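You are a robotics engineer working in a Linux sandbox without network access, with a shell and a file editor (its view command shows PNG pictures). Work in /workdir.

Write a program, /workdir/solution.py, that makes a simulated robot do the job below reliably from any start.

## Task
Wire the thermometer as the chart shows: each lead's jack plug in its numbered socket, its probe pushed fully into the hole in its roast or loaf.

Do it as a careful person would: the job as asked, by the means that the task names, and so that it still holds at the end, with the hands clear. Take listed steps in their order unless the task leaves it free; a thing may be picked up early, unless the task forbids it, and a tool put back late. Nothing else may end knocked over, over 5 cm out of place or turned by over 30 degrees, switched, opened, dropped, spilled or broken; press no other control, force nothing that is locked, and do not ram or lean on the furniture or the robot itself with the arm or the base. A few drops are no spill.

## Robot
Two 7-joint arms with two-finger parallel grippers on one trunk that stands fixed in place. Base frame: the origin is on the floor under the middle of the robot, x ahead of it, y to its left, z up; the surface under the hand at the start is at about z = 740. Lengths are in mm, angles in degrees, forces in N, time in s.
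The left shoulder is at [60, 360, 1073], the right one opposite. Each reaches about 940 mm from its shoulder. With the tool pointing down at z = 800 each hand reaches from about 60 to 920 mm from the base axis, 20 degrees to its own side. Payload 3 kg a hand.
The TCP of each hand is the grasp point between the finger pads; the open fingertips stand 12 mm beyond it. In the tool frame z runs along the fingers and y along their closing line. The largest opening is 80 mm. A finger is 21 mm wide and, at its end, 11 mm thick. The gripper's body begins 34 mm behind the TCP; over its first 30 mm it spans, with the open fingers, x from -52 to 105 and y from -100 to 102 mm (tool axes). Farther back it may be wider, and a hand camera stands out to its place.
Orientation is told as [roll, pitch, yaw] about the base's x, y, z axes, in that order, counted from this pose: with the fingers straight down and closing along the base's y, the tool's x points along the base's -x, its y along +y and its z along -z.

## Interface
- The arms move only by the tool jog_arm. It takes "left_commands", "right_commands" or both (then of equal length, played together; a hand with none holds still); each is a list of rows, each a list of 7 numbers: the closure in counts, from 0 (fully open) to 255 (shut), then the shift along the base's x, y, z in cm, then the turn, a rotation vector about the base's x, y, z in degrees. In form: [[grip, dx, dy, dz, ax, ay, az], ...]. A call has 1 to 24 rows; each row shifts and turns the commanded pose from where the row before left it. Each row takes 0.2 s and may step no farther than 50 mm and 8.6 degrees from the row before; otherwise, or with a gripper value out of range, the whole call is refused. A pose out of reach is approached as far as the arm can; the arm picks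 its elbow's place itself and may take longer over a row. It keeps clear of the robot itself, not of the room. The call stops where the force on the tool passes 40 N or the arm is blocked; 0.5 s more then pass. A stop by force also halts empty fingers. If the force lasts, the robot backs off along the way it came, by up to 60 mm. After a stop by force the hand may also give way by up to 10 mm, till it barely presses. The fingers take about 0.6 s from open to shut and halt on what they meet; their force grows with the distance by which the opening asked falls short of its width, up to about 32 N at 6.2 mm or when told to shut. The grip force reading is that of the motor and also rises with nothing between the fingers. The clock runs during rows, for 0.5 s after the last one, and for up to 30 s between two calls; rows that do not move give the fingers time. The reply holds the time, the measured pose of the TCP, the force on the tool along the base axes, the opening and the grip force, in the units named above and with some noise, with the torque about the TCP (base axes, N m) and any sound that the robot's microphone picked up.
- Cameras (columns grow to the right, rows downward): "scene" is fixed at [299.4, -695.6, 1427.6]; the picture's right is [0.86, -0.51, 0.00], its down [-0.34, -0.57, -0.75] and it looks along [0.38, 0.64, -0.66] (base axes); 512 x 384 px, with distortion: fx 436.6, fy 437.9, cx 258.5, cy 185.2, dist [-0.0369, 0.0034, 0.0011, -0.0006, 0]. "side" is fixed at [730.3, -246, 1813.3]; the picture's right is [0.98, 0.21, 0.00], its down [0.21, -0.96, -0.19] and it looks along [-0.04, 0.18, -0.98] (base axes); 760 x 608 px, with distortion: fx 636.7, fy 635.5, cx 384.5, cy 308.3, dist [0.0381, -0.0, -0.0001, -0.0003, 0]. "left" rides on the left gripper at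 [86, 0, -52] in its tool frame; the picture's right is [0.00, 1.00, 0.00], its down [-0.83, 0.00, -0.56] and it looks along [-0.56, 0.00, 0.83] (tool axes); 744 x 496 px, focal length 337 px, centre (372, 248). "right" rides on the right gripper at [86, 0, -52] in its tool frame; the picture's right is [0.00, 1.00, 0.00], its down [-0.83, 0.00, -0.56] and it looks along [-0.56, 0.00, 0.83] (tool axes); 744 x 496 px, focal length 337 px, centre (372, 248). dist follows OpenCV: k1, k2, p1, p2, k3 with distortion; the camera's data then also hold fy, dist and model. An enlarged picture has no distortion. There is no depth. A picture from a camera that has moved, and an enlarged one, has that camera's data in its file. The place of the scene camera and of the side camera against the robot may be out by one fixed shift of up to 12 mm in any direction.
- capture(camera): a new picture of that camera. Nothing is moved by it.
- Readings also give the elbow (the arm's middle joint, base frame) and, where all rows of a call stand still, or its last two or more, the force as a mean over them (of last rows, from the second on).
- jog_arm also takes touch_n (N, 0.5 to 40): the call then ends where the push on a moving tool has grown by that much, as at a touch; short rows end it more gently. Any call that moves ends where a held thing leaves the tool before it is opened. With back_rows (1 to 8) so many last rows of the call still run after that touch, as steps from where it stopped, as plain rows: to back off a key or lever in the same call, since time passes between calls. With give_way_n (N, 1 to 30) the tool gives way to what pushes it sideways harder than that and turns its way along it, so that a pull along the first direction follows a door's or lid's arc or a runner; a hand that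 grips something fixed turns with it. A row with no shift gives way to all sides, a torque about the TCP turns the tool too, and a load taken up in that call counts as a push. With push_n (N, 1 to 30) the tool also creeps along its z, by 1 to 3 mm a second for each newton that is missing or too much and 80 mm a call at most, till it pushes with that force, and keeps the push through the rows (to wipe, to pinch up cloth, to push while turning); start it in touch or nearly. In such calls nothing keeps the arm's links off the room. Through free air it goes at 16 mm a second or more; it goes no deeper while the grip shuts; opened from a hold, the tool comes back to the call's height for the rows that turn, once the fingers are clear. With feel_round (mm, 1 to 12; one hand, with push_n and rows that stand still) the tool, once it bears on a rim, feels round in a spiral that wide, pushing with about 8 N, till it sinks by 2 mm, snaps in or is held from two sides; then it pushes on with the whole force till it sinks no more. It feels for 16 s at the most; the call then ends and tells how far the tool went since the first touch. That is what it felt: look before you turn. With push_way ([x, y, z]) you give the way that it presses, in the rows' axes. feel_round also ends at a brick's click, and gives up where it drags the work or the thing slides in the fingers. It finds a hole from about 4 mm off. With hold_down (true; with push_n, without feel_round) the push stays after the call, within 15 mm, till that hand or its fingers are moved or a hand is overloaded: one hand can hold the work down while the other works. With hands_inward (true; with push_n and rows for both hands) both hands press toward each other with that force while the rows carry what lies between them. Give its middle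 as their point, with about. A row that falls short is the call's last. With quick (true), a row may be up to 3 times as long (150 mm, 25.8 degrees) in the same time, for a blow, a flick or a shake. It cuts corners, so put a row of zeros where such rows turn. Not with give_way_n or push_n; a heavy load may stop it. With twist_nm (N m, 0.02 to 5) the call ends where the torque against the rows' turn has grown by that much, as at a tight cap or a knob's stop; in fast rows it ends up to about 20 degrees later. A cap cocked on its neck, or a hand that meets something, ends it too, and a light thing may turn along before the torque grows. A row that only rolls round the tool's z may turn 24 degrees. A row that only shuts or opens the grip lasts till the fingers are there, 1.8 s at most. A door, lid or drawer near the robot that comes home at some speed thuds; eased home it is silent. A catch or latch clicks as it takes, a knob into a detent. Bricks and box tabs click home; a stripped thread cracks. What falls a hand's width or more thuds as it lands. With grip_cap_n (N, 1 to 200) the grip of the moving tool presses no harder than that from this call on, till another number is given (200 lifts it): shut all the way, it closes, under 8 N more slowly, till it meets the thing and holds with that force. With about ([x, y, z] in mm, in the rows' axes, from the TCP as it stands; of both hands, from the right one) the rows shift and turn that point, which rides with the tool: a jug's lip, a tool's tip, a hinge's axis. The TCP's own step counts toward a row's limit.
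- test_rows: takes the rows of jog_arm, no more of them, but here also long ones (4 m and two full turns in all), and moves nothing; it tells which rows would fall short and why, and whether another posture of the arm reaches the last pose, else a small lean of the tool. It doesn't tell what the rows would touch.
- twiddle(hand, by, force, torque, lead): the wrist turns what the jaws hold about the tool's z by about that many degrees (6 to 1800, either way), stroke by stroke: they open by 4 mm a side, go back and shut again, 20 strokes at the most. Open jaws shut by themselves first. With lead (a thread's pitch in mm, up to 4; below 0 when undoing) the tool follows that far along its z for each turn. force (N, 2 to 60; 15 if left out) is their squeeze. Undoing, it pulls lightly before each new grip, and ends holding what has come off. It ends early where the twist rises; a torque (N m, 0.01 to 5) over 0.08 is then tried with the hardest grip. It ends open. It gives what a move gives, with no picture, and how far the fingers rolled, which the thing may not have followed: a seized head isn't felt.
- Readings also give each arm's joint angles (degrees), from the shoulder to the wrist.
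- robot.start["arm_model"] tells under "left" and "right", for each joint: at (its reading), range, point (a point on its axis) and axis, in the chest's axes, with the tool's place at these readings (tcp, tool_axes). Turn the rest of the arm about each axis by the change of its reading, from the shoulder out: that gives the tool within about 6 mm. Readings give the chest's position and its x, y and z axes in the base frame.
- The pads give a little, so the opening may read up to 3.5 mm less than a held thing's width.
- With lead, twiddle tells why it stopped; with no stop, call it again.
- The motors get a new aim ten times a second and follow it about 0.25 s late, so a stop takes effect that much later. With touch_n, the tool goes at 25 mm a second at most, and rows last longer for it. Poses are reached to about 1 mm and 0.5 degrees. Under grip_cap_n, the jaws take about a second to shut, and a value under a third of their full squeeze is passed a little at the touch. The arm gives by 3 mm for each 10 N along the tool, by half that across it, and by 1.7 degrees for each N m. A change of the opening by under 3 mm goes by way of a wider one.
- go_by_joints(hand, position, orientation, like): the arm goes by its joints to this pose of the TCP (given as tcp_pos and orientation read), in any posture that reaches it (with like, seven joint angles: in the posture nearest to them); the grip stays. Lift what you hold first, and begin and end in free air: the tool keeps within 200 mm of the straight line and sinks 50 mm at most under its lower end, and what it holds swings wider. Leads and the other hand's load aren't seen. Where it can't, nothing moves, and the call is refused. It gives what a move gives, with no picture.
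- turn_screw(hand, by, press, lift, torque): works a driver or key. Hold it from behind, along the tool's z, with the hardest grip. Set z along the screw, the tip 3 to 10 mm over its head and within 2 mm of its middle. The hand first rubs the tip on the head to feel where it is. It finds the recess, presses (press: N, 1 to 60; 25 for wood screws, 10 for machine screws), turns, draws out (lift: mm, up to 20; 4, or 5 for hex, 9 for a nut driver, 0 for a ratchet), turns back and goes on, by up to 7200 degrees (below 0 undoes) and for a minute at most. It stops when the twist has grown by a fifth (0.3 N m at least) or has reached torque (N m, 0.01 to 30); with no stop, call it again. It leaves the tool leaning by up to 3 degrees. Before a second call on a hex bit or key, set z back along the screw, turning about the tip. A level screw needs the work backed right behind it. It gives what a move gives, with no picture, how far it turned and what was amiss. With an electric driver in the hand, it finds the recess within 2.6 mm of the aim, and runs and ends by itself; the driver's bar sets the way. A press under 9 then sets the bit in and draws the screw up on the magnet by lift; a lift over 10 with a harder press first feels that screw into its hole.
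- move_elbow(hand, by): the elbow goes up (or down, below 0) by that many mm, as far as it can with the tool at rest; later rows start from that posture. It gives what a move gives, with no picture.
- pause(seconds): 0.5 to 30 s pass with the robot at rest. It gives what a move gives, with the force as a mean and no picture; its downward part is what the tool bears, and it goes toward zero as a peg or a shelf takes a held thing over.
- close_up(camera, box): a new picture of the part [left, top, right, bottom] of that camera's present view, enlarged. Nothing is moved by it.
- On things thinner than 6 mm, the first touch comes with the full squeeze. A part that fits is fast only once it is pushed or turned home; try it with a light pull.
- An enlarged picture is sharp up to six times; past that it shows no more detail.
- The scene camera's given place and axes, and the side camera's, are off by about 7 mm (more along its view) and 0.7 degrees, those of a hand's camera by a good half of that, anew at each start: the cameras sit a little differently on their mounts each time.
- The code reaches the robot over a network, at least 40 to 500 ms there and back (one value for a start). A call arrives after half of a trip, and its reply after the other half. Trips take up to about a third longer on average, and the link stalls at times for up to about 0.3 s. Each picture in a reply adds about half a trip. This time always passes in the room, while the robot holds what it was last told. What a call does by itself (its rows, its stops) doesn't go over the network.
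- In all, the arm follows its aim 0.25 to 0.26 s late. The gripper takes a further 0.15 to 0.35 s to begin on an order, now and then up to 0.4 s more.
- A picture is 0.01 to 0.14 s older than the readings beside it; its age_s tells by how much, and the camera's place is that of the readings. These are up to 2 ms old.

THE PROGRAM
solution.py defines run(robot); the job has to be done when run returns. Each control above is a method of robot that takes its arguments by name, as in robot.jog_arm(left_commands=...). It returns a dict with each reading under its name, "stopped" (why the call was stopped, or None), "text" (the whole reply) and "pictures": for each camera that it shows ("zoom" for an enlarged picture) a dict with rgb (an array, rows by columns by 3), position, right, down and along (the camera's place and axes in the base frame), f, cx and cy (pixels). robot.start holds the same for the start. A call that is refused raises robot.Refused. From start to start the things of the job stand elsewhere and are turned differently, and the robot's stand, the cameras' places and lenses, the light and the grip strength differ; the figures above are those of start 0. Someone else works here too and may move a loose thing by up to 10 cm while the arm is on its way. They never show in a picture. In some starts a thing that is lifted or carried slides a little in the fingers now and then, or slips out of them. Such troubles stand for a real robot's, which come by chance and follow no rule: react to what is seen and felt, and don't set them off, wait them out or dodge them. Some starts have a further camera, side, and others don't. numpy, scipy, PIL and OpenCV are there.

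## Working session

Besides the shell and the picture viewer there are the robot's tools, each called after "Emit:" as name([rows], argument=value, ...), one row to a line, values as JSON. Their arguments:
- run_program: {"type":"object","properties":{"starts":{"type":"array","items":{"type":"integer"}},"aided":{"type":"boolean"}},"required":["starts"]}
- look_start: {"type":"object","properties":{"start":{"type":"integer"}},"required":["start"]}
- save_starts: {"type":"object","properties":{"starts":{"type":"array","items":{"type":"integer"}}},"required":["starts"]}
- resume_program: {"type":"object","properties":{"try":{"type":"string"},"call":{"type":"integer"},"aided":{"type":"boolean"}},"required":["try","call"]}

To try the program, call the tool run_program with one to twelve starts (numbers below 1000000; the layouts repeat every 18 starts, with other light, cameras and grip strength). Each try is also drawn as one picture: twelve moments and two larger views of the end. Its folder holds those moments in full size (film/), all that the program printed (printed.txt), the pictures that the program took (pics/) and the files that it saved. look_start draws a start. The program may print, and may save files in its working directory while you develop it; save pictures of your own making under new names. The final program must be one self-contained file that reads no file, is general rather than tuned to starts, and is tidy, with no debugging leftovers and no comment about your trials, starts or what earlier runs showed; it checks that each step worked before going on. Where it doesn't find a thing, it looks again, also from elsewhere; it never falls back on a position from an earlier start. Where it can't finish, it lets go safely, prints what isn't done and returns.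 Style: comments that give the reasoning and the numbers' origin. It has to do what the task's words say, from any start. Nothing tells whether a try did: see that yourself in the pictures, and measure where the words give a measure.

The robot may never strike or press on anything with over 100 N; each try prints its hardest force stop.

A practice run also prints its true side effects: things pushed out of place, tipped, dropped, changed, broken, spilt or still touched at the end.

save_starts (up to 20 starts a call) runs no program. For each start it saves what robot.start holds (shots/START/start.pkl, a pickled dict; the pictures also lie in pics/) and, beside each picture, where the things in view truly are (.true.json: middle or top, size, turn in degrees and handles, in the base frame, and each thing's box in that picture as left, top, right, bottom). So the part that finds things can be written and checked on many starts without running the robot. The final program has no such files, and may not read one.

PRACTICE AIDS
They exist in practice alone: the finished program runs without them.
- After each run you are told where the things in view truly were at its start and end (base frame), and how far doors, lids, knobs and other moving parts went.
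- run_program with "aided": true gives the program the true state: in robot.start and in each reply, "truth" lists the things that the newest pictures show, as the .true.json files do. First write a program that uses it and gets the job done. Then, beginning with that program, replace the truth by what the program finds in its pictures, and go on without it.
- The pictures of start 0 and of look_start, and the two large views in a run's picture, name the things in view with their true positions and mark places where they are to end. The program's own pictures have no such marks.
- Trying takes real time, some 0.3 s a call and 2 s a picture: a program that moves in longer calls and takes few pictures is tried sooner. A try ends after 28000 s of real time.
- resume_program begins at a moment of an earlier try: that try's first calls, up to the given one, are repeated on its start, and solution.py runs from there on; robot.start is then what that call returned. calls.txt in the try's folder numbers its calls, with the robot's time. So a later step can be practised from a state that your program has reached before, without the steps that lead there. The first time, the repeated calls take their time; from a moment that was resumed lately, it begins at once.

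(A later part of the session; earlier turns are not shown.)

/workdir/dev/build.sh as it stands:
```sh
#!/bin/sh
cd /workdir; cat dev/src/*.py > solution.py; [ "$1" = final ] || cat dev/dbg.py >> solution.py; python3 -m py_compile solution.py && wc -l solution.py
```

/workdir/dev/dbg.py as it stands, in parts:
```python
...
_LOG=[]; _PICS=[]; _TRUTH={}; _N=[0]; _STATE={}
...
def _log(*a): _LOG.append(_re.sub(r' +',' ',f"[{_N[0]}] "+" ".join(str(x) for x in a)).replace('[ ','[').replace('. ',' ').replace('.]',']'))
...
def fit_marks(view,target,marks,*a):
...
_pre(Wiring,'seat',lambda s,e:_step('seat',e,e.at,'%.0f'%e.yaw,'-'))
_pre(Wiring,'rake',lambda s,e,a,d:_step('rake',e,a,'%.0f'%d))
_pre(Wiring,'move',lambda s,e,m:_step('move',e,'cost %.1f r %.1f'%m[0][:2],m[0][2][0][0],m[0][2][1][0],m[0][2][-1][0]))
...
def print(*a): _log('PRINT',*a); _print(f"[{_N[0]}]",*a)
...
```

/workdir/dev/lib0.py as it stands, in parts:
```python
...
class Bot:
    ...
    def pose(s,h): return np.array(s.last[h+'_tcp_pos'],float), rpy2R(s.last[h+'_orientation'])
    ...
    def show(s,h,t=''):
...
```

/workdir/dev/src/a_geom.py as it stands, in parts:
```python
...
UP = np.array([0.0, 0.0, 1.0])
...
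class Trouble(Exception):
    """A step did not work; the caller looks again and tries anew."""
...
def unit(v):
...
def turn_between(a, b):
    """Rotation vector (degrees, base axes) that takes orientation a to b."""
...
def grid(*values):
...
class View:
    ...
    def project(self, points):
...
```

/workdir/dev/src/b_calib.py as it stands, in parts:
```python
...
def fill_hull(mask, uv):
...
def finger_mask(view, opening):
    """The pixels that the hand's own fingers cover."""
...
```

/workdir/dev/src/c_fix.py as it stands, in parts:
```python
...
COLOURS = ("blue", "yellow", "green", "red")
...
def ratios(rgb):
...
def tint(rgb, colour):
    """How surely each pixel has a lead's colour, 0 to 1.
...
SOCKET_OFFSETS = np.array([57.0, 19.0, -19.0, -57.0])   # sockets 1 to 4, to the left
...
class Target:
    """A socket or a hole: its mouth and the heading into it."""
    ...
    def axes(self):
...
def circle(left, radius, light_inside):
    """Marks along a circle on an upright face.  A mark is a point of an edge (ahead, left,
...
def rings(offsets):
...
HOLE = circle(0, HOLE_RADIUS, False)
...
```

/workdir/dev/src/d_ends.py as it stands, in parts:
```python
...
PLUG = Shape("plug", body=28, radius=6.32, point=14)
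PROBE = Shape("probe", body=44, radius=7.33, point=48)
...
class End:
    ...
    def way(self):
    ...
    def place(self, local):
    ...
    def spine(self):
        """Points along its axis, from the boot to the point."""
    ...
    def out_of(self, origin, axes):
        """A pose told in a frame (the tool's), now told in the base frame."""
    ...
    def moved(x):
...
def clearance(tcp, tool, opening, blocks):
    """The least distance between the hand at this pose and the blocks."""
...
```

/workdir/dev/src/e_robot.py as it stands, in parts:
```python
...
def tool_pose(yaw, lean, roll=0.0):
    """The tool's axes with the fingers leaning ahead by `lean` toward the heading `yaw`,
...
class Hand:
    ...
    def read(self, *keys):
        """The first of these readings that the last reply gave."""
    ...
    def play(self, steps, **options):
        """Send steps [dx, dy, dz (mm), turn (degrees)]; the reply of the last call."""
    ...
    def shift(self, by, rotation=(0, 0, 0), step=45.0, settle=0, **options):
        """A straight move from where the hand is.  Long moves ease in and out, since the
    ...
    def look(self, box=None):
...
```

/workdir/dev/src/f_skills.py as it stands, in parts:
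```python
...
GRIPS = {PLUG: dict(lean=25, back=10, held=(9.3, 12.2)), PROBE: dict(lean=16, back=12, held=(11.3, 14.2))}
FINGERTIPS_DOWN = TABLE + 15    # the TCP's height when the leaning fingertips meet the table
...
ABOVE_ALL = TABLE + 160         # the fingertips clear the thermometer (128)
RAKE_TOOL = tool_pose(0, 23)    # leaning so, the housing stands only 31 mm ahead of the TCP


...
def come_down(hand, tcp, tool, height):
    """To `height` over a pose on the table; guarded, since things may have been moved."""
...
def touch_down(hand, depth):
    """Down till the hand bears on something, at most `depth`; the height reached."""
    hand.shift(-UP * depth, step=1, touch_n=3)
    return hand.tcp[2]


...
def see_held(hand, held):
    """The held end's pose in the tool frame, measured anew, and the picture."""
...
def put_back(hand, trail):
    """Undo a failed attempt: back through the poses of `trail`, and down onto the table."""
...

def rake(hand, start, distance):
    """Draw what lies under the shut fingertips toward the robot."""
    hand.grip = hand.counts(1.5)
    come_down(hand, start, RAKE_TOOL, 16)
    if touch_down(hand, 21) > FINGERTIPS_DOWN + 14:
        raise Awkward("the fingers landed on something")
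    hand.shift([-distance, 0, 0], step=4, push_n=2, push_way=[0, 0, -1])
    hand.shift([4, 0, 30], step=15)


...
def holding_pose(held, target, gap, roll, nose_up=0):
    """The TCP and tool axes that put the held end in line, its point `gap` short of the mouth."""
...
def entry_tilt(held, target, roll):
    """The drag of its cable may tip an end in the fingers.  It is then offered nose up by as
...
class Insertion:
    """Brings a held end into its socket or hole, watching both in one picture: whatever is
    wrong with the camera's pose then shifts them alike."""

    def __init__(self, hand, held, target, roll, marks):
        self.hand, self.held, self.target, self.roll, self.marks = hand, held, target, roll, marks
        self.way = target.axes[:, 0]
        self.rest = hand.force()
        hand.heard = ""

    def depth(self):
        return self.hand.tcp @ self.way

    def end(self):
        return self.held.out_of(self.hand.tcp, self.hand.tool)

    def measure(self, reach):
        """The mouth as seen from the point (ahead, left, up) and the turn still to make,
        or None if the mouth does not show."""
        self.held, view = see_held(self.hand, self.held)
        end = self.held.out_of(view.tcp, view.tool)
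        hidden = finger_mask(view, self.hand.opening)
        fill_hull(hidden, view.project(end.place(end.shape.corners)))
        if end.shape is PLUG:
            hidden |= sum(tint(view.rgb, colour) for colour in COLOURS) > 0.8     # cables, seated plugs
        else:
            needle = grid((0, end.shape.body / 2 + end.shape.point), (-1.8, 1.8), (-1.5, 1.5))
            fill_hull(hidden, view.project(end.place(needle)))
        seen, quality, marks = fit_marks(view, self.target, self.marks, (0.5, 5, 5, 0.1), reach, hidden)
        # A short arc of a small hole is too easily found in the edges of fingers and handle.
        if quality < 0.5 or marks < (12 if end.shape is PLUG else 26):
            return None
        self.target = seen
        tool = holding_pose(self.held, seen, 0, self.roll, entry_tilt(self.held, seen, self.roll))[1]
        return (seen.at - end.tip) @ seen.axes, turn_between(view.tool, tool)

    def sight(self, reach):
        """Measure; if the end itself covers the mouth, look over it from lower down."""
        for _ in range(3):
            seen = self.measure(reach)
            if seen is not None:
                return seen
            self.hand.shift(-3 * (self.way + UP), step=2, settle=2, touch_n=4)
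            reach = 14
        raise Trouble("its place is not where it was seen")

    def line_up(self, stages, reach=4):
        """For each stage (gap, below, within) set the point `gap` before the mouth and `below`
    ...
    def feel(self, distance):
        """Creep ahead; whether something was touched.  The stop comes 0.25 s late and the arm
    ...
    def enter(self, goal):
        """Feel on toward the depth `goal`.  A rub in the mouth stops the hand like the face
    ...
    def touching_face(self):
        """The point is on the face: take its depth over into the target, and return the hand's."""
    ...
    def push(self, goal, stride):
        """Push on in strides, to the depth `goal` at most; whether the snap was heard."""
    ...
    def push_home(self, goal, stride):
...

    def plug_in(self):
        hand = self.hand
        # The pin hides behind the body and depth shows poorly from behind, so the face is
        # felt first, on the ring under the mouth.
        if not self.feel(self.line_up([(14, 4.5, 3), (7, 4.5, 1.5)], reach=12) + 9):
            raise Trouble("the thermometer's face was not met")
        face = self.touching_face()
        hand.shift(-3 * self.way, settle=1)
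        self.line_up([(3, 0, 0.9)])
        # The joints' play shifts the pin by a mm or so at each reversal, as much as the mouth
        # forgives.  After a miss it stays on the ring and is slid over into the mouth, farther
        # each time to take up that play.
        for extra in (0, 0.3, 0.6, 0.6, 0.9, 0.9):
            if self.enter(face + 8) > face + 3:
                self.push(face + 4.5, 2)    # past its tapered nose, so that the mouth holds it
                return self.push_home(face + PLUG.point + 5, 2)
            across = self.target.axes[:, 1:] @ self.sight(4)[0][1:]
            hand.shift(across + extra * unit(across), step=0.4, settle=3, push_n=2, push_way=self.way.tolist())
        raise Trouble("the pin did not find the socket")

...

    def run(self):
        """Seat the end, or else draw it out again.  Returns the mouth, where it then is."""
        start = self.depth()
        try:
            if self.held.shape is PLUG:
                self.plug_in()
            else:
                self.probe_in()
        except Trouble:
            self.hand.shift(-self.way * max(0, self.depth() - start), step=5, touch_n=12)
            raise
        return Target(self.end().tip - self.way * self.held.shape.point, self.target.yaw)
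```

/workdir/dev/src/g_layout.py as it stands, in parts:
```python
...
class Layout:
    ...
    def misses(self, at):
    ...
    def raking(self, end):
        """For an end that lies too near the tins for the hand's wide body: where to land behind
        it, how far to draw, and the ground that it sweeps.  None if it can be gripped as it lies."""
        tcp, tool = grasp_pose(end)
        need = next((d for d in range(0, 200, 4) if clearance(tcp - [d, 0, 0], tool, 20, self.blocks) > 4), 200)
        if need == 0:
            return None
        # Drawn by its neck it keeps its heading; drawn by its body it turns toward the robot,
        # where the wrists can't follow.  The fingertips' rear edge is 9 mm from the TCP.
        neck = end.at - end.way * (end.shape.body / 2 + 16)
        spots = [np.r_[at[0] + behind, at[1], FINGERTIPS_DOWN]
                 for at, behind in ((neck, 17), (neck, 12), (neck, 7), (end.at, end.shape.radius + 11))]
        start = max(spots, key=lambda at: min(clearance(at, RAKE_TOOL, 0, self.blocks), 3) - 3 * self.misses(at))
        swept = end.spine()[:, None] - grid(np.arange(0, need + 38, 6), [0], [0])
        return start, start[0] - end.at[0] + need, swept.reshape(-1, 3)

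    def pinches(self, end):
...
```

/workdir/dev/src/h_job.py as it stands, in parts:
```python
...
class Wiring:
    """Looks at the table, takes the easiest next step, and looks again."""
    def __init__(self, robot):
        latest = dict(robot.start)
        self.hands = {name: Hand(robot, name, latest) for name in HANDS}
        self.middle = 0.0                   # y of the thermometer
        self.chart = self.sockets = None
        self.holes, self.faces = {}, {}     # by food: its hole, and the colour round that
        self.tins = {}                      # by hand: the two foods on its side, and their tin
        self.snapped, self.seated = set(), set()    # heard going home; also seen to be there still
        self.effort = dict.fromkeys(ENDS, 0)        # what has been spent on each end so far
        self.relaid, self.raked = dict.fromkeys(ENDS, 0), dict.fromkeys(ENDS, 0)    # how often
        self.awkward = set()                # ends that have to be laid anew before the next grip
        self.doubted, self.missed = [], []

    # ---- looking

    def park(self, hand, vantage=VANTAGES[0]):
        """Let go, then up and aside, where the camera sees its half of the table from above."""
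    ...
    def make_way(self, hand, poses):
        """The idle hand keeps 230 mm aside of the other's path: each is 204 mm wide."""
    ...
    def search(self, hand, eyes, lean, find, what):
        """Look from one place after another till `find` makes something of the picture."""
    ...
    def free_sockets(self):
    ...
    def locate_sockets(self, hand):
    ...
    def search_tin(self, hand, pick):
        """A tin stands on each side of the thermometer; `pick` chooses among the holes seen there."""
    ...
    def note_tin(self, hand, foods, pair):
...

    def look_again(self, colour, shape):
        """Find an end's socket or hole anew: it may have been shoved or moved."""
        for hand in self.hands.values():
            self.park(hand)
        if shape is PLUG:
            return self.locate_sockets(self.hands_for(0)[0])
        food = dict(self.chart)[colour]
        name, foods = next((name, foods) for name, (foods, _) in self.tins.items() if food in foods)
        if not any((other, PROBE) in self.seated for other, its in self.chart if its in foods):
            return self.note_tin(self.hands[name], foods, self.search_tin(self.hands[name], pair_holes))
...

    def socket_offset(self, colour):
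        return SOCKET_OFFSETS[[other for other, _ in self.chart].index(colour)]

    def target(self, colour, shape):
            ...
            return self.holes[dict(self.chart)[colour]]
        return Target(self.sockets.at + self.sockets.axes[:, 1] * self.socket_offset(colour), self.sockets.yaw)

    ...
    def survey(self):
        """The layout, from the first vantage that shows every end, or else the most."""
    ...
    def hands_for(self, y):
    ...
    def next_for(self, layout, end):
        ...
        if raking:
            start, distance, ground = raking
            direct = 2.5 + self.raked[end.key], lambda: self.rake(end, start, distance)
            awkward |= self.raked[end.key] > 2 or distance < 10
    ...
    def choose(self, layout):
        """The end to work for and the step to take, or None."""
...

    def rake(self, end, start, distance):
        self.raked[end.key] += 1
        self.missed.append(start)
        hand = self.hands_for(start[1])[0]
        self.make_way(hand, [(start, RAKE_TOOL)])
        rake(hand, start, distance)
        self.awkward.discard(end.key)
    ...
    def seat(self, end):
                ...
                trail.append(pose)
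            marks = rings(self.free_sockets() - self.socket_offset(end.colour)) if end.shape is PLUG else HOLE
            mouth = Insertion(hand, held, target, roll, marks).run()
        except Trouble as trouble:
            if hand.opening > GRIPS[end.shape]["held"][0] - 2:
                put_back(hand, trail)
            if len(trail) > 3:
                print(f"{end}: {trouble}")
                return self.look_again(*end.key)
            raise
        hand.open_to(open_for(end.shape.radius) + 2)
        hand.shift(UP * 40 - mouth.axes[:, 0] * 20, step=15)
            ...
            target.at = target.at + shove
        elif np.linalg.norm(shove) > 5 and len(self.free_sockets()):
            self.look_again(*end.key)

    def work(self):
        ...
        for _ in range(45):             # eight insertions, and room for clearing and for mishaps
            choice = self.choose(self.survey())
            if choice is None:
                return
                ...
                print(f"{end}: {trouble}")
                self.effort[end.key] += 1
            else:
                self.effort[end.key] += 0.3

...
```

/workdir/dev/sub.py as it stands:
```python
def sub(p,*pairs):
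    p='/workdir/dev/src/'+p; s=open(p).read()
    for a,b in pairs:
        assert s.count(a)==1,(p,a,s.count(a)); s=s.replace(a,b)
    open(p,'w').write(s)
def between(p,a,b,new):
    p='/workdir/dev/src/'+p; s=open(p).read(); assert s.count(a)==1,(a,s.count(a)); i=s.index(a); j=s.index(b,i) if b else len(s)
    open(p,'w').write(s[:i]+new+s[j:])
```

View /workdir/view/a.png

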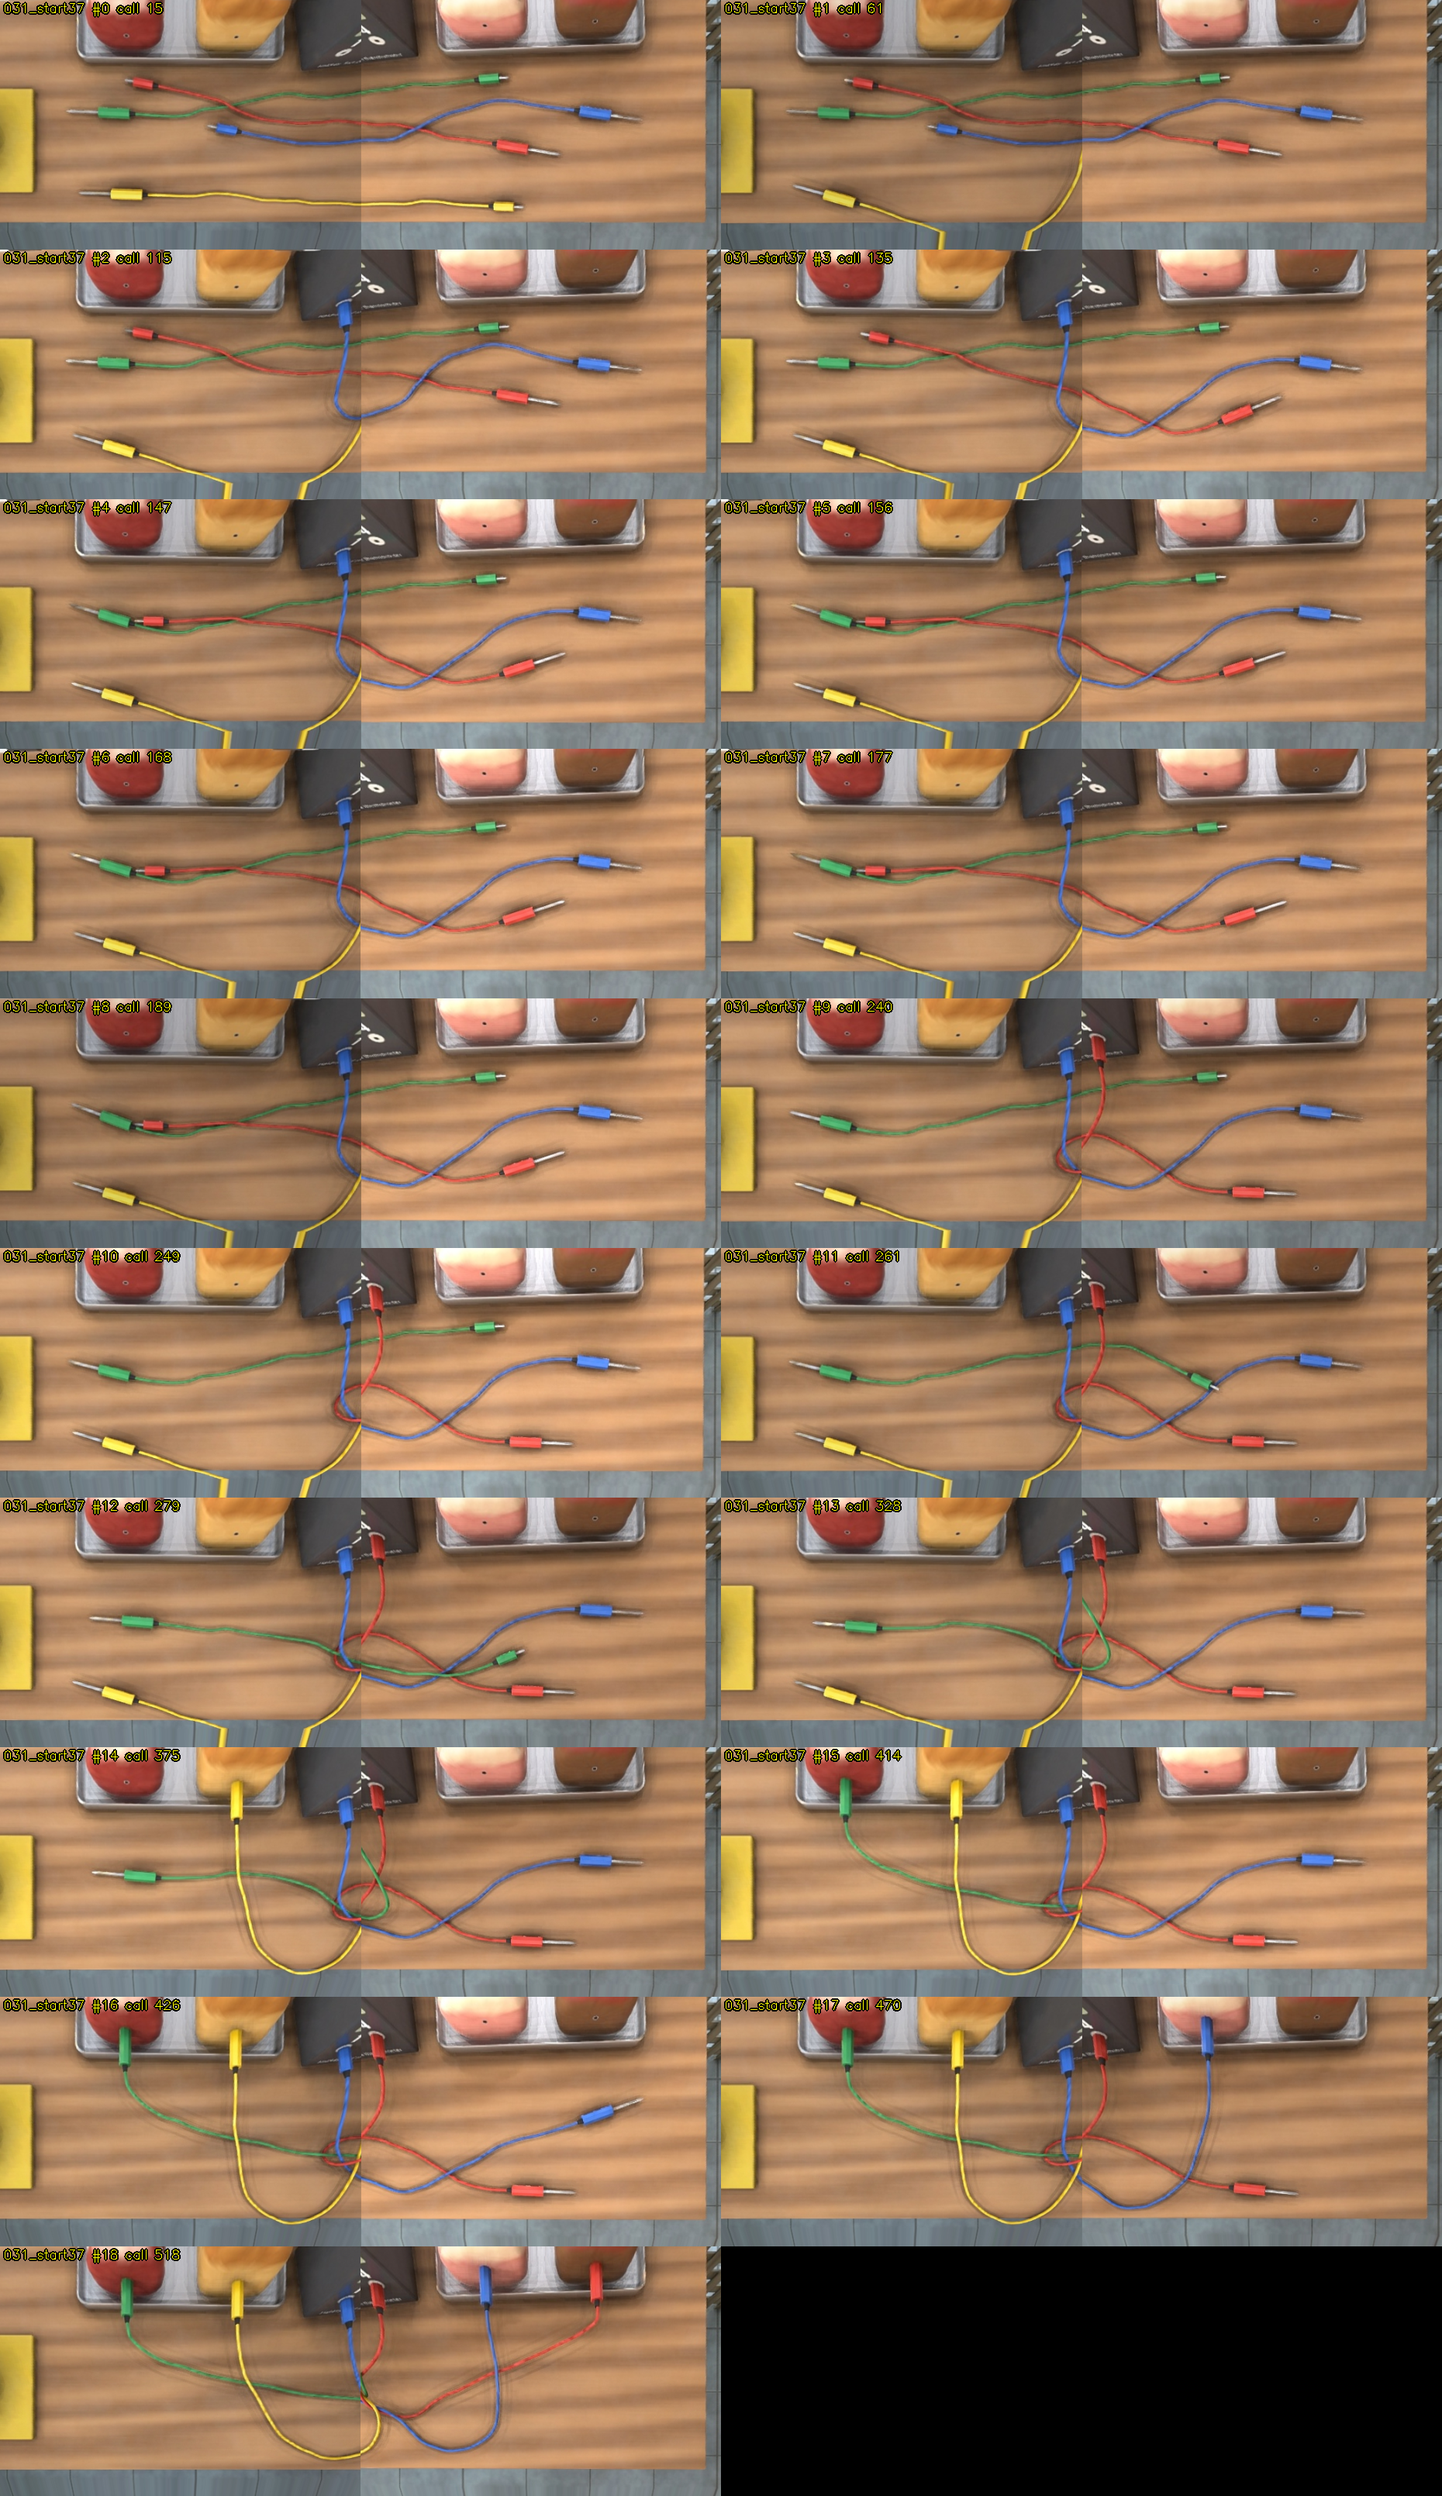

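```bash
cd /workdir && python3 - <<'E'
import sys
sys.path.insert(0,'/workdir/dev')
from sub import *
sub('f_skills.py',
("RAKE_TOOL = tool_pose(0, 23)    # leaning so, the housing stands only 31 mm ahead of the TCP\n","RAKE_LEAN = 23                  # leaning so, the housing stands only 31 mm ahead of the TCP\n"),
("def rake(hand, start, distance):","def rake(hand, pose, distance):"),
("come_down(hand, start, RAKE_TOOL, 16)","come_down(hand, *pose, 16)"),
("hand.shift(-UP * depth, step=1, touch_n=3)","hand.shift(-UP * depth, step=0.6, touch_n=3)"),
)
sub('g_layout.py',
("""        spots = [np.r_[at[0] + behind, at[1], FINGERTIPS_DOWN]
                 for at, behind in ((neck, 17), (neck, 12), (neck, 7), (end.at, end.shape.radius + 11))]
        start = max(spots, key=lambda at: min(clearance(at, RAKE_TOOL, 0, self.blocks), 3) - 3 * self.misses(at))
        swept = end.spine()[:, None] - grid(np.arange(0, need + 38, 6), [0], [0])
        return start, start[0] - end.at[0] + need, swept.reshape(-1, 3)
""","""        poses = [self.rake_pose(np.r_[at[0] + behind, at[1], FINGERTIPS_DOWN])
                 for at, behind in ((neck, 17), (neck, 12), (neck, 7), (end.at, end.shape.radius + 11))]
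        start, tool = max(poses, key=lambda pose: min(clearance(*pose, 0, self.blocks), 3) - 3 * self.misses(pose[0]))
        swept = end.spine()[:, None] - grid(np.arange(0, need + 38, 6), [0], [0])
        return (start, tool), start[0] - end.at[0] + need, swept.reshape(-1, 3)

    def rake_pose(self, at):
        \"\"\"With the hand's wide body turned away from whatever stands tall near it.\"\"\"
        tall = [block for block in self.blocks if block.name != "tin"]
        return at, max((tool_pose(yaw, RAKE_LEAN) for yaw in (0, 5, -5, 10, -10, 15, -15)),
                       key=lambda tool: min(clearance(at, tool, 0, tall), 15))
"""),
("where to land behind\n        it, how far to draw,","the pose to land in\n        behind it, how far to draw,"))
sub('h_job.py',
("""            start, distance, ground = raking
            direct = 2.5 + self.raked[end.key], lambda: self.rake(end, start, distance)""","""            pose, distance, ground = raking
            direct = 2.5 + self.raked[end.key], lambda: self.rake(end, pose, distance)"""),
("""    def rake(self, end, start, distance):
        self.raked[end.key] += 1
        self.missed.append(start)
        hand = self.hands_for(start[1])[0]
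        self.make_way(hand, [(start, RAKE_TOOL)])
        rake(hand, start, distance)""","""    def rake(self, end, pose, distance):
        self.raked[end.key] += 1
        self.missed.append(pose[0])
        hand = self.hands_for(pose[0][1])[0]
        self.make_way(hand, [pose])
        rake(hand, pose, distance)"""))
E
sed -i "s/_step('rake',e,a,'%.0f'%d)/_step('rake',e,a[0],'yaw %.0f'%heading(-a[1][:,0]),'%.0f'%d)/" dev/dbg.py
grep -n "RAKE_TOOL" dev/src/*; sed -n '/def raking/,/def pinches/p' dev/src/g_layout.py; dev/build.sh
```

```text
    def raking(self, end):
        """For an end that lies too near the tins for the hand's wide body: the pose to land in
        behind it, how far to draw, and the ground that it sweeps.  None if it can be gripped as it lies."""
        tcp, tool = grasp_pose(end)
        need = next((d for d in range(0, 200, 4) if clearance(tcp - [d, 0, 0], tool, 20, self.blocks) > 4), 200)
        if need == 0:
            return None
        # Drawn by its neck it keeps its heading; drawn by its body it turns toward the robot,
        # where the wrists can't follow.  The fingertips' rear edge is 9 mm from the TCP.
        neck = end.at - end.way * (end.shape.body / 2 + 16)
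        poses = [self.rake_pose(np.r_[at[0] + behind, at[1], FINGERTIPS_DOWN])
                 for at, behind in ((neck, 17), (neck, 12), (neck, 7), (end.at, end.shape.radius + 11))]
        start, tool = max(poses, key=lambda pose: min(clearance(*pose, 0, self.blocks), 3) - 3 * self.misses(pose[0]))
        swept = end.spine()[:, None] - grid(np.arange(0, need + 38, 6), [0], [0])
        return (start, tool), start[0] - end.at[0] + need, swept.reshape(-1, 3)

    def rake_pose(self, at):
        """With the hand's wide body turned away from whatever stands tall near it."""
        tall = [block for block in self.blocks if block.name != "tin"]
        return at, max((tool_pose(yaw, RAKE_LEAN) for yaw in (0, 5, -5, 10, -10, 15, -15)),
                       key=lambda tool: min(clearance(at, tool, 0, tall), 15))

    def pinches(self, end):
1821 solution.py
```

```bash
cd /workdir && python3 - <<'E'
import sys
sys.path.insert(0,'/workdir/dev')
from sub import *
s=open('dev/src/f_skills.py').read()
i=s.index('    def plug_in(self):')
s=s[:i]+'''    def run(self):
        """Seat the end, or else draw it out again.  Returns the mouth, where it then is."""
        start = self.depth()
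        try:
            self.put_in()
        except Trouble:
            self.hand.shift(-self.way * max(0, self.depth() - start), step=5, touch_n=12)
            raise
        return Target(self.end().tip - self.way * self.held.shape.point, self.target.yaw)


class PlugInsertion(Insertion):
    """`socket` is the place in the row, from 0; `free` are the offsets of the empty sockets."""

    least_marks = 12

    def __init__(self, hand, held, target, roll, socket, free):
        super().__init__(hand, held, target, roll)
        self.socket, self.marks = socket, rings(free - SOCKET_OFFSETS[socket])

    def hidden(self, view):
        leads = sum(tint(view.rgb, colour) for colour in COLOURS) > 0.8     # cables and seated plugs
        return super().hidden(view) | leads

    def check_socket(self):
        """All rings look alike and the thermometer may have been moved, so count along the row."""
        view = self.hand.look()
        hidden = self.hidden(view)
        scores = [np.prod(fit_marks(view, self.target, rings(SOCKET_OFFSETS - own), (3, 2, 2, 4), 2, hidden)[1:])
                  for own in SOCKET_OFFSETS]
        if max(scores) > scores[self.socket] + 15:      # a ring in full view has 60 marks
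            raise Trouble("it stands before another socket")

    def put_in(self):
        hand = self.hand
        # The pin hides behind the body and depth shows poorly from behind, so the face is
        # felt first, on the ring under the mouth.
        gap = self.line_up([(14, 4.5, 3), (7, 4.5, 1.5)], reach=12)
        self.check_socket()
        if not self.feel(gap + 9):
            raise Trouble("the thermometer's face was not met")
        face = self.touching_face()
        hand.shift(-3 * self.way, settle=1)
        self.line_up([(3, 0, 0.9)])
        # The joints' play shifts the pin by a mm or so at each reversal, as much as the mouth
        # forgives.  After a miss it stays on the ring and is slid over into the mouth, farther
        # each time to take up that play.
        for extra in (0, 0.3, 0.6, 0.6, 0.9, 0.9):
            if self.enter(face + 8) > face + 3:
                self.push(face + 4.5, 2)    # past its tapered nose, so that the mouth holds it
                return self.push_home(face + PLUG.point + 5, 2)
            across = self.target.axes[:, 1:] @ self.sight(4)[0][1:]
            hand.shift(across + extra * unit(across), step=0.4, settle=3, push_n=2, push_way=self.way.tolist())
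        raise Trouble("the pin did not find the socket")


class ProbeInsertion(Insertion):
    marks = HOLE
    least_marks = 26    # a short arc of so small a hole is too easily found in the edges of the fingers

    def hidden(self, view):
        hidden = super().hidden(view)
        needle = grid((0, PROBE.body / 2 + PROBE.point), (-1.8, 1.8), (-1.5, 1.5))
        fill_hull(hidden, view.project(self.held.out_of(view.tcp, view.tool).place(needle)))
        return hidden

    def stir(self, radius):
        """Circle once with the point under a light push, so that it slips off the mouth's rim."""
        path = np.pad(circle(0, radius, False)[np.r_[0:60:6, 0], 0], ((1, 1), (0, 0))) @ self.target.axes.T
        self.hand.play([np.r_[step, 0, 0, 0] for step in np.diff(path, axis=0)], push_n=3, push_way=self.way.tolist())

    def put_in(self):
        stages, reach = [(18, 3, 2), (7, 0, 0.8)], 12
        for _ in range(3):
            face = self.line_up(stages, reach) + self.depth()
            # The needle hides the hole by the time it touches, so the last mm or two are felt.
            for radius in (0, 1.2, 2, 3):
                if radius:
                    self.stir(radius)
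                if self.enter(face + 18) > face + 10:
                    # The food may slide up to 20 mm, till it meets the back of its tin.
                    return self.push_home(face + PROBE.point + 26, 5)
            self.touching_face()
            self.hand.shift(-10 * self.way, step=4, settle=1)
            stages, reach = stages[-1:], 5
        raise Trouble("the needle did not find the hole")
'''
open('dev/src/f_skills.py','w').write(s)
sub('f_skills.py',
('''    wrong with the camera's pose then shifts them alike."""

    def __init__(self, hand, held, target, roll, marks):
        self.hand, self.held, self.target, self.roll, self.marks = hand, held, target, roll, marks
''','''    wrong with the camera's pose then shifts them alike.

    A subclass gives the `marks` of the mouth, the `least_marks` that must show, and `put_in`."""

    def __init__(self, hand, held, target, roll):
        self.hand, self.held, self.target, self.roll = hand, held, target, roll
'''))
between('f_skills.py','    def measure(self, reach):','    def sight(self, reach):','''    def hidden(self, view):
        """The pixels in which the face does not show."""
        hidden = finger_mask(view, self.hand.opening)
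        fill_hull(hidden, view.project(self.held.out_of(view.tcp, view.tool).place(self.held.shape.corners)))
        return hidden

    def measure(self, reach):
        """The mouth as seen from the point (ahead, left, up) and the turn still to make,
        or None if the mouth does not show."""
        self.held, view = see_held(self.hand, self.held)
        seen, quality, marks = fit_marks(view, self.target, self.marks, (0.5, 5, 5, 0.1), reach, self.hidden(view))
        if quality < 0.5 or marks < self.least_marks:
            return None
        self.target = seen
        tool = holding_pose(self.held, seen, 0, self.roll, entry_tilt(self.held, seen, self.roll))[1]
        return (seen.at - self.held.out_of(view.tcp, view.tool).tip) @ seen.axes, turn_between(view.tool, tool)

''')
sub('h_job.py',
('''    def socket_offset(self, colour):
        return SOCKET_OFFSETS[[other for other, _ in self.chart].index(colour)]
''','''    def socket(self, colour):
        return [other for other, _ in self.chart].index(colour)
'''),
('''        return Target(self.sockets.at + self.sockets.axes[:, 1] * self.socket_offset(colour), self.sockets.yaw)''',
'''        return Target(self.sockets.at + self.sockets.axes[:, 1] * SOCKET_OFFSETS[self.socket(colour)], self.sockets.yaw)'''),
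('''            marks = rings(self.free_sockets() - self.socket_offset(end.colour)) if end.shape is PLUG else HOLE
            mouth = Insertion(hand, held, target, roll, marks).run()
''','''            if end.shape is PLUG:
                mouth = PlugInsertion(hand, held, target, roll, self.socket(end.colour), self.free_sockets()).run()
            else:
                mouth = ProbeInsertion(hand, held, target, roll).run()
'''))
E
grep -n "socket_offset" dev/src/*; dev/build.sh; cat dev/xr.py; cat dev/xb.sh
```

```text
1855 solution.py
"""xr.py RUN CALL [steps] [extra code file]: solution.py that carries on from a moment of RUN"""
import sys,re,glob,os
sys.path.insert(0,'/workdir/dev')
from t2 import *
run,call=sys.argv[1],int(sys.argv[2]); steps=int(sys.argv[3]) if len(sys.argv)>3 else 45
j=job_of(run); log=open(sorted(glob.glob(f'/workdir/runs/*{run}'))[-1]+'/log.txt').read()
loose=[l for l in log.split('\n') if 'LOOSE' in l and int(l[1:l.index(']')])<=call+1][-1]
snapped=[(c,k) for c in COLOURS for k in('plug','probe') if f'{c} {k}' not in loose]
c=[l for l in log.split('\n') if 'CHART' in l][0]; M=eval(re.sub(r'(\d) ?\]',r'\1]',c[c.index(')]')+2:c.index('{')]).replace('array',''))
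T=lambda t:f"Target({list(map(float,t.at))},{t.yaw})"
code=f'''

def _restore(s):
    for h,m in zip(s.hands.values(),{M}): h.mount=np.array(m)
    s.chart={j.chart}; s.sockets={T(j.sockets)}; s.middle=s.sockets.at[1]
    s.holes={{{",".join(f"{n!r}:{T(h)}" for n,h in j.holes.items())}}}; s.faces={{n:np.array([150.,100,80]) for n in s.holes}}
    s.tins={{{",".join(f"{n!r}:({f},{T(t)})" for n,(f,t) in j.tins.items())}}}
    s.snapped={{(c,PLUG if k=='plug' else PROBE) for c,k in {snapped}}}; s.seated=set(s.snapped)
Wiring.look_round=_restore
_ch=Wiring.choose; _left=[{steps}]
def _choose(s,l):
    _left[0]-=1
    return _ch(s,l) if _left[0]>=0 else None
Wiring.choose=_choose
'''
if len(sys.argv)>4: code+=open(sys.argv[4]).read()
open('/workdir/dev/xr_gen.py','w').write(code); os.system('/workdir/dev/xb.sh dev/xr_gen.py'); print(snapped)
#!/bin/sh
# xb.sh FILE: library + experiment (defines run) + harness
cd /workdir; cat dev/src/*.py $1 dev/dbg.py > solution.py; python3 -m py_compile solution.py
```

```bash
cd /workdir && python3 - <<'E'
import sys
sys.path.insert(0,'/workdir/dev')
from sub import *
between('h_job.py','    def look_again(self, colour, shape):','    def socket(self, colour):','''    def look_again(self):
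        """Find the empty sockets and holes anew: what holds them may have been shoved or moved."""
        for hand in self.hands.values():
            self.park(hand)
        if len(self.free_sockets()):
            self.locate_sockets(self.hands["left"])
        for name, (foods, _) in self.tins.items():
            empty = [food for colour, food in self.chart if food in foods and (colour, PROBE) not in self.seated]
            if len(empty) == 2:
                self.note_tin(self.hands[name], foods, self.search_tin(self.hands[name], pair_holes))
            elif empty:
                self.holes[empty[0]].at = self.search_tin(self.hands[name], lambda holes: self.hole_of(empty[0], holes))

    def hole_of(self, food, holes):
        """Which of these holes is the food's, or None.  The faces' hues differ by 0.2 or more."""
        alike = [at for at, face in holes if np.hypot(*np.subtract(ratios(face), ratios(self.faces[food]))) < 0.12]
        return min(alike, key=lambda at: np.linalg.norm(at - self.holes[food].at), default=None)

''')
sub('h_job.py',
('''        except Trouble as trouble:
            if hand.opening > GRIPS[end.shape]["held"][0] - 2:
                put_back(hand, trail)
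            if len(trail) > 3:
                print(f"{end}: {trouble}")
                return self.look_again(*end.key)
            raise
''','''        except Trouble:
            if hand.opening > GRIPS[end.shape]["held"][0] - 2:
                put_back(hand, trail)
            raise
'''),
('''        elif np.linalg.norm(shove) > 5 and len(self.free_sockets()):
            self.look_again(*end.key)
''','''        elif np.linalg.norm(shove) > 5:
            self.stale = True
'''),
('''            choice = self.choose(self.survey())
''','''            if self.stale:
                self.stale = False
                try:
                    self.look_again()
                except Trouble as trouble:
                    print("Going by the last sight, since", trouble)
            choice = self.choose(self.survey())
'''),
('''                self.effort[end.key] += 1
''','''                self.effort[end.key] += 1
                self.stale = True
'''),
('''        self.doubted, self.missed = [], []
''','''        self.doubted, self.missed = [], []
        self.stale = False                  # whether the fixtures may no longer stand where they were seen
'''))
E
cat >> dev/dbg.py <<'E'
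_la=Wiring.look_again
def _look_again(s):
    a=(s.sockets,{n:h.at.copy() for n,h in s.holes.items()})
    try: _la(s)
    finally: _log('AGAIN',len(s.free_sockets()),s.sockets.at-a[0].at,'%.1f'%(s.sockets.yaw-a[0].yaw),*[(h.at-a[1][n])[:2] for n,h in s.holes.items()])
Wiring.look_again=_look_again
_cs=PlugInsertion.check_socket
def _check(s):
    k=len(_LOG)
    try: _cs(s)
    finally:
        r=[_re.search(r'q (\S+) n (\d+)',l) for l in _LOG[k:] if 'circ' in l]; del _LOG[k:]
        _log('SOCKET',s.socket,[int(float(m[1])*int(m[2])) for m in r])
PlugInsertion.check_socket=_check
E
cat > dev/x5.py <<'E'


# experiment: the fixtures are believed to be elsewhere, as if moved; look again after every step
_lr=Wiring.look_round
def _look_round(s):
    _lr(s)
    k=int(abs(s.sockets.at[1])*1000)%6
    d=[(0,38),(0,-38),(0,76),(0,-76),(45,20),(-40,-55)][k]
    s.sockets=Target(s.sockets.at+s.sockets.axes@[*d,0],s.sockets.yaw)
    print('FAKE sockets',d)
Wiring.look_round=_look_round
_seat=Wiring.seat; _did=[]
def _seat2(s,end):
    if end.shape is PROBE and not _did:
        k=int(abs(s.sockets.at[1])*1000)%4
        d=[(0,60),(50,0),(-50,-30),(20,-80)][k]; _did.append(1)
        h=s.target(*end.key); h.at=h.at+h.axes@[*d,0]; print('FAKE hole',d)
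    _seat(s,end); s.stale=True
Wiring.seat=_seat2
E
dev/xb.sh dev/x5.py; sed -n '/    def work/,$p' dev/src/h_job.py
```

```text
    def work(self):
        self.look_round()
        for _ in range(45):             # eight insertions, and room for clearing and for mishaps
            if self.stale:
                self.stale = False
                try:
                    self.look_again()
                except Trouble as trouble:
                    print("Going by the last sight, since", trouble)
            choice = self.choose(self.survey())
            if choice is None:
                return
            end, step = choice
            try:
                step()
            except Trouble as trouble:
                print(f"{end}: {trouble}")
                self.effort[end.key] += 1
                self.stale = True
            else:
                self.effort[end.key] += 0.3


def run(robot):
    job = Wiring(robot)
    try:
        job.work()
    except Trouble as trouble:
        print("Stopped:", trouble)
    for hand in job.hands.values():
        job.park(hand)
    missing = [f"{colour} {shape.name}" for colour, shape in ENDS if (colour, shape) not in job.seated]
    print("Not done: " + ", ".join(missing) if missing else "All four leads are wired.")
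```

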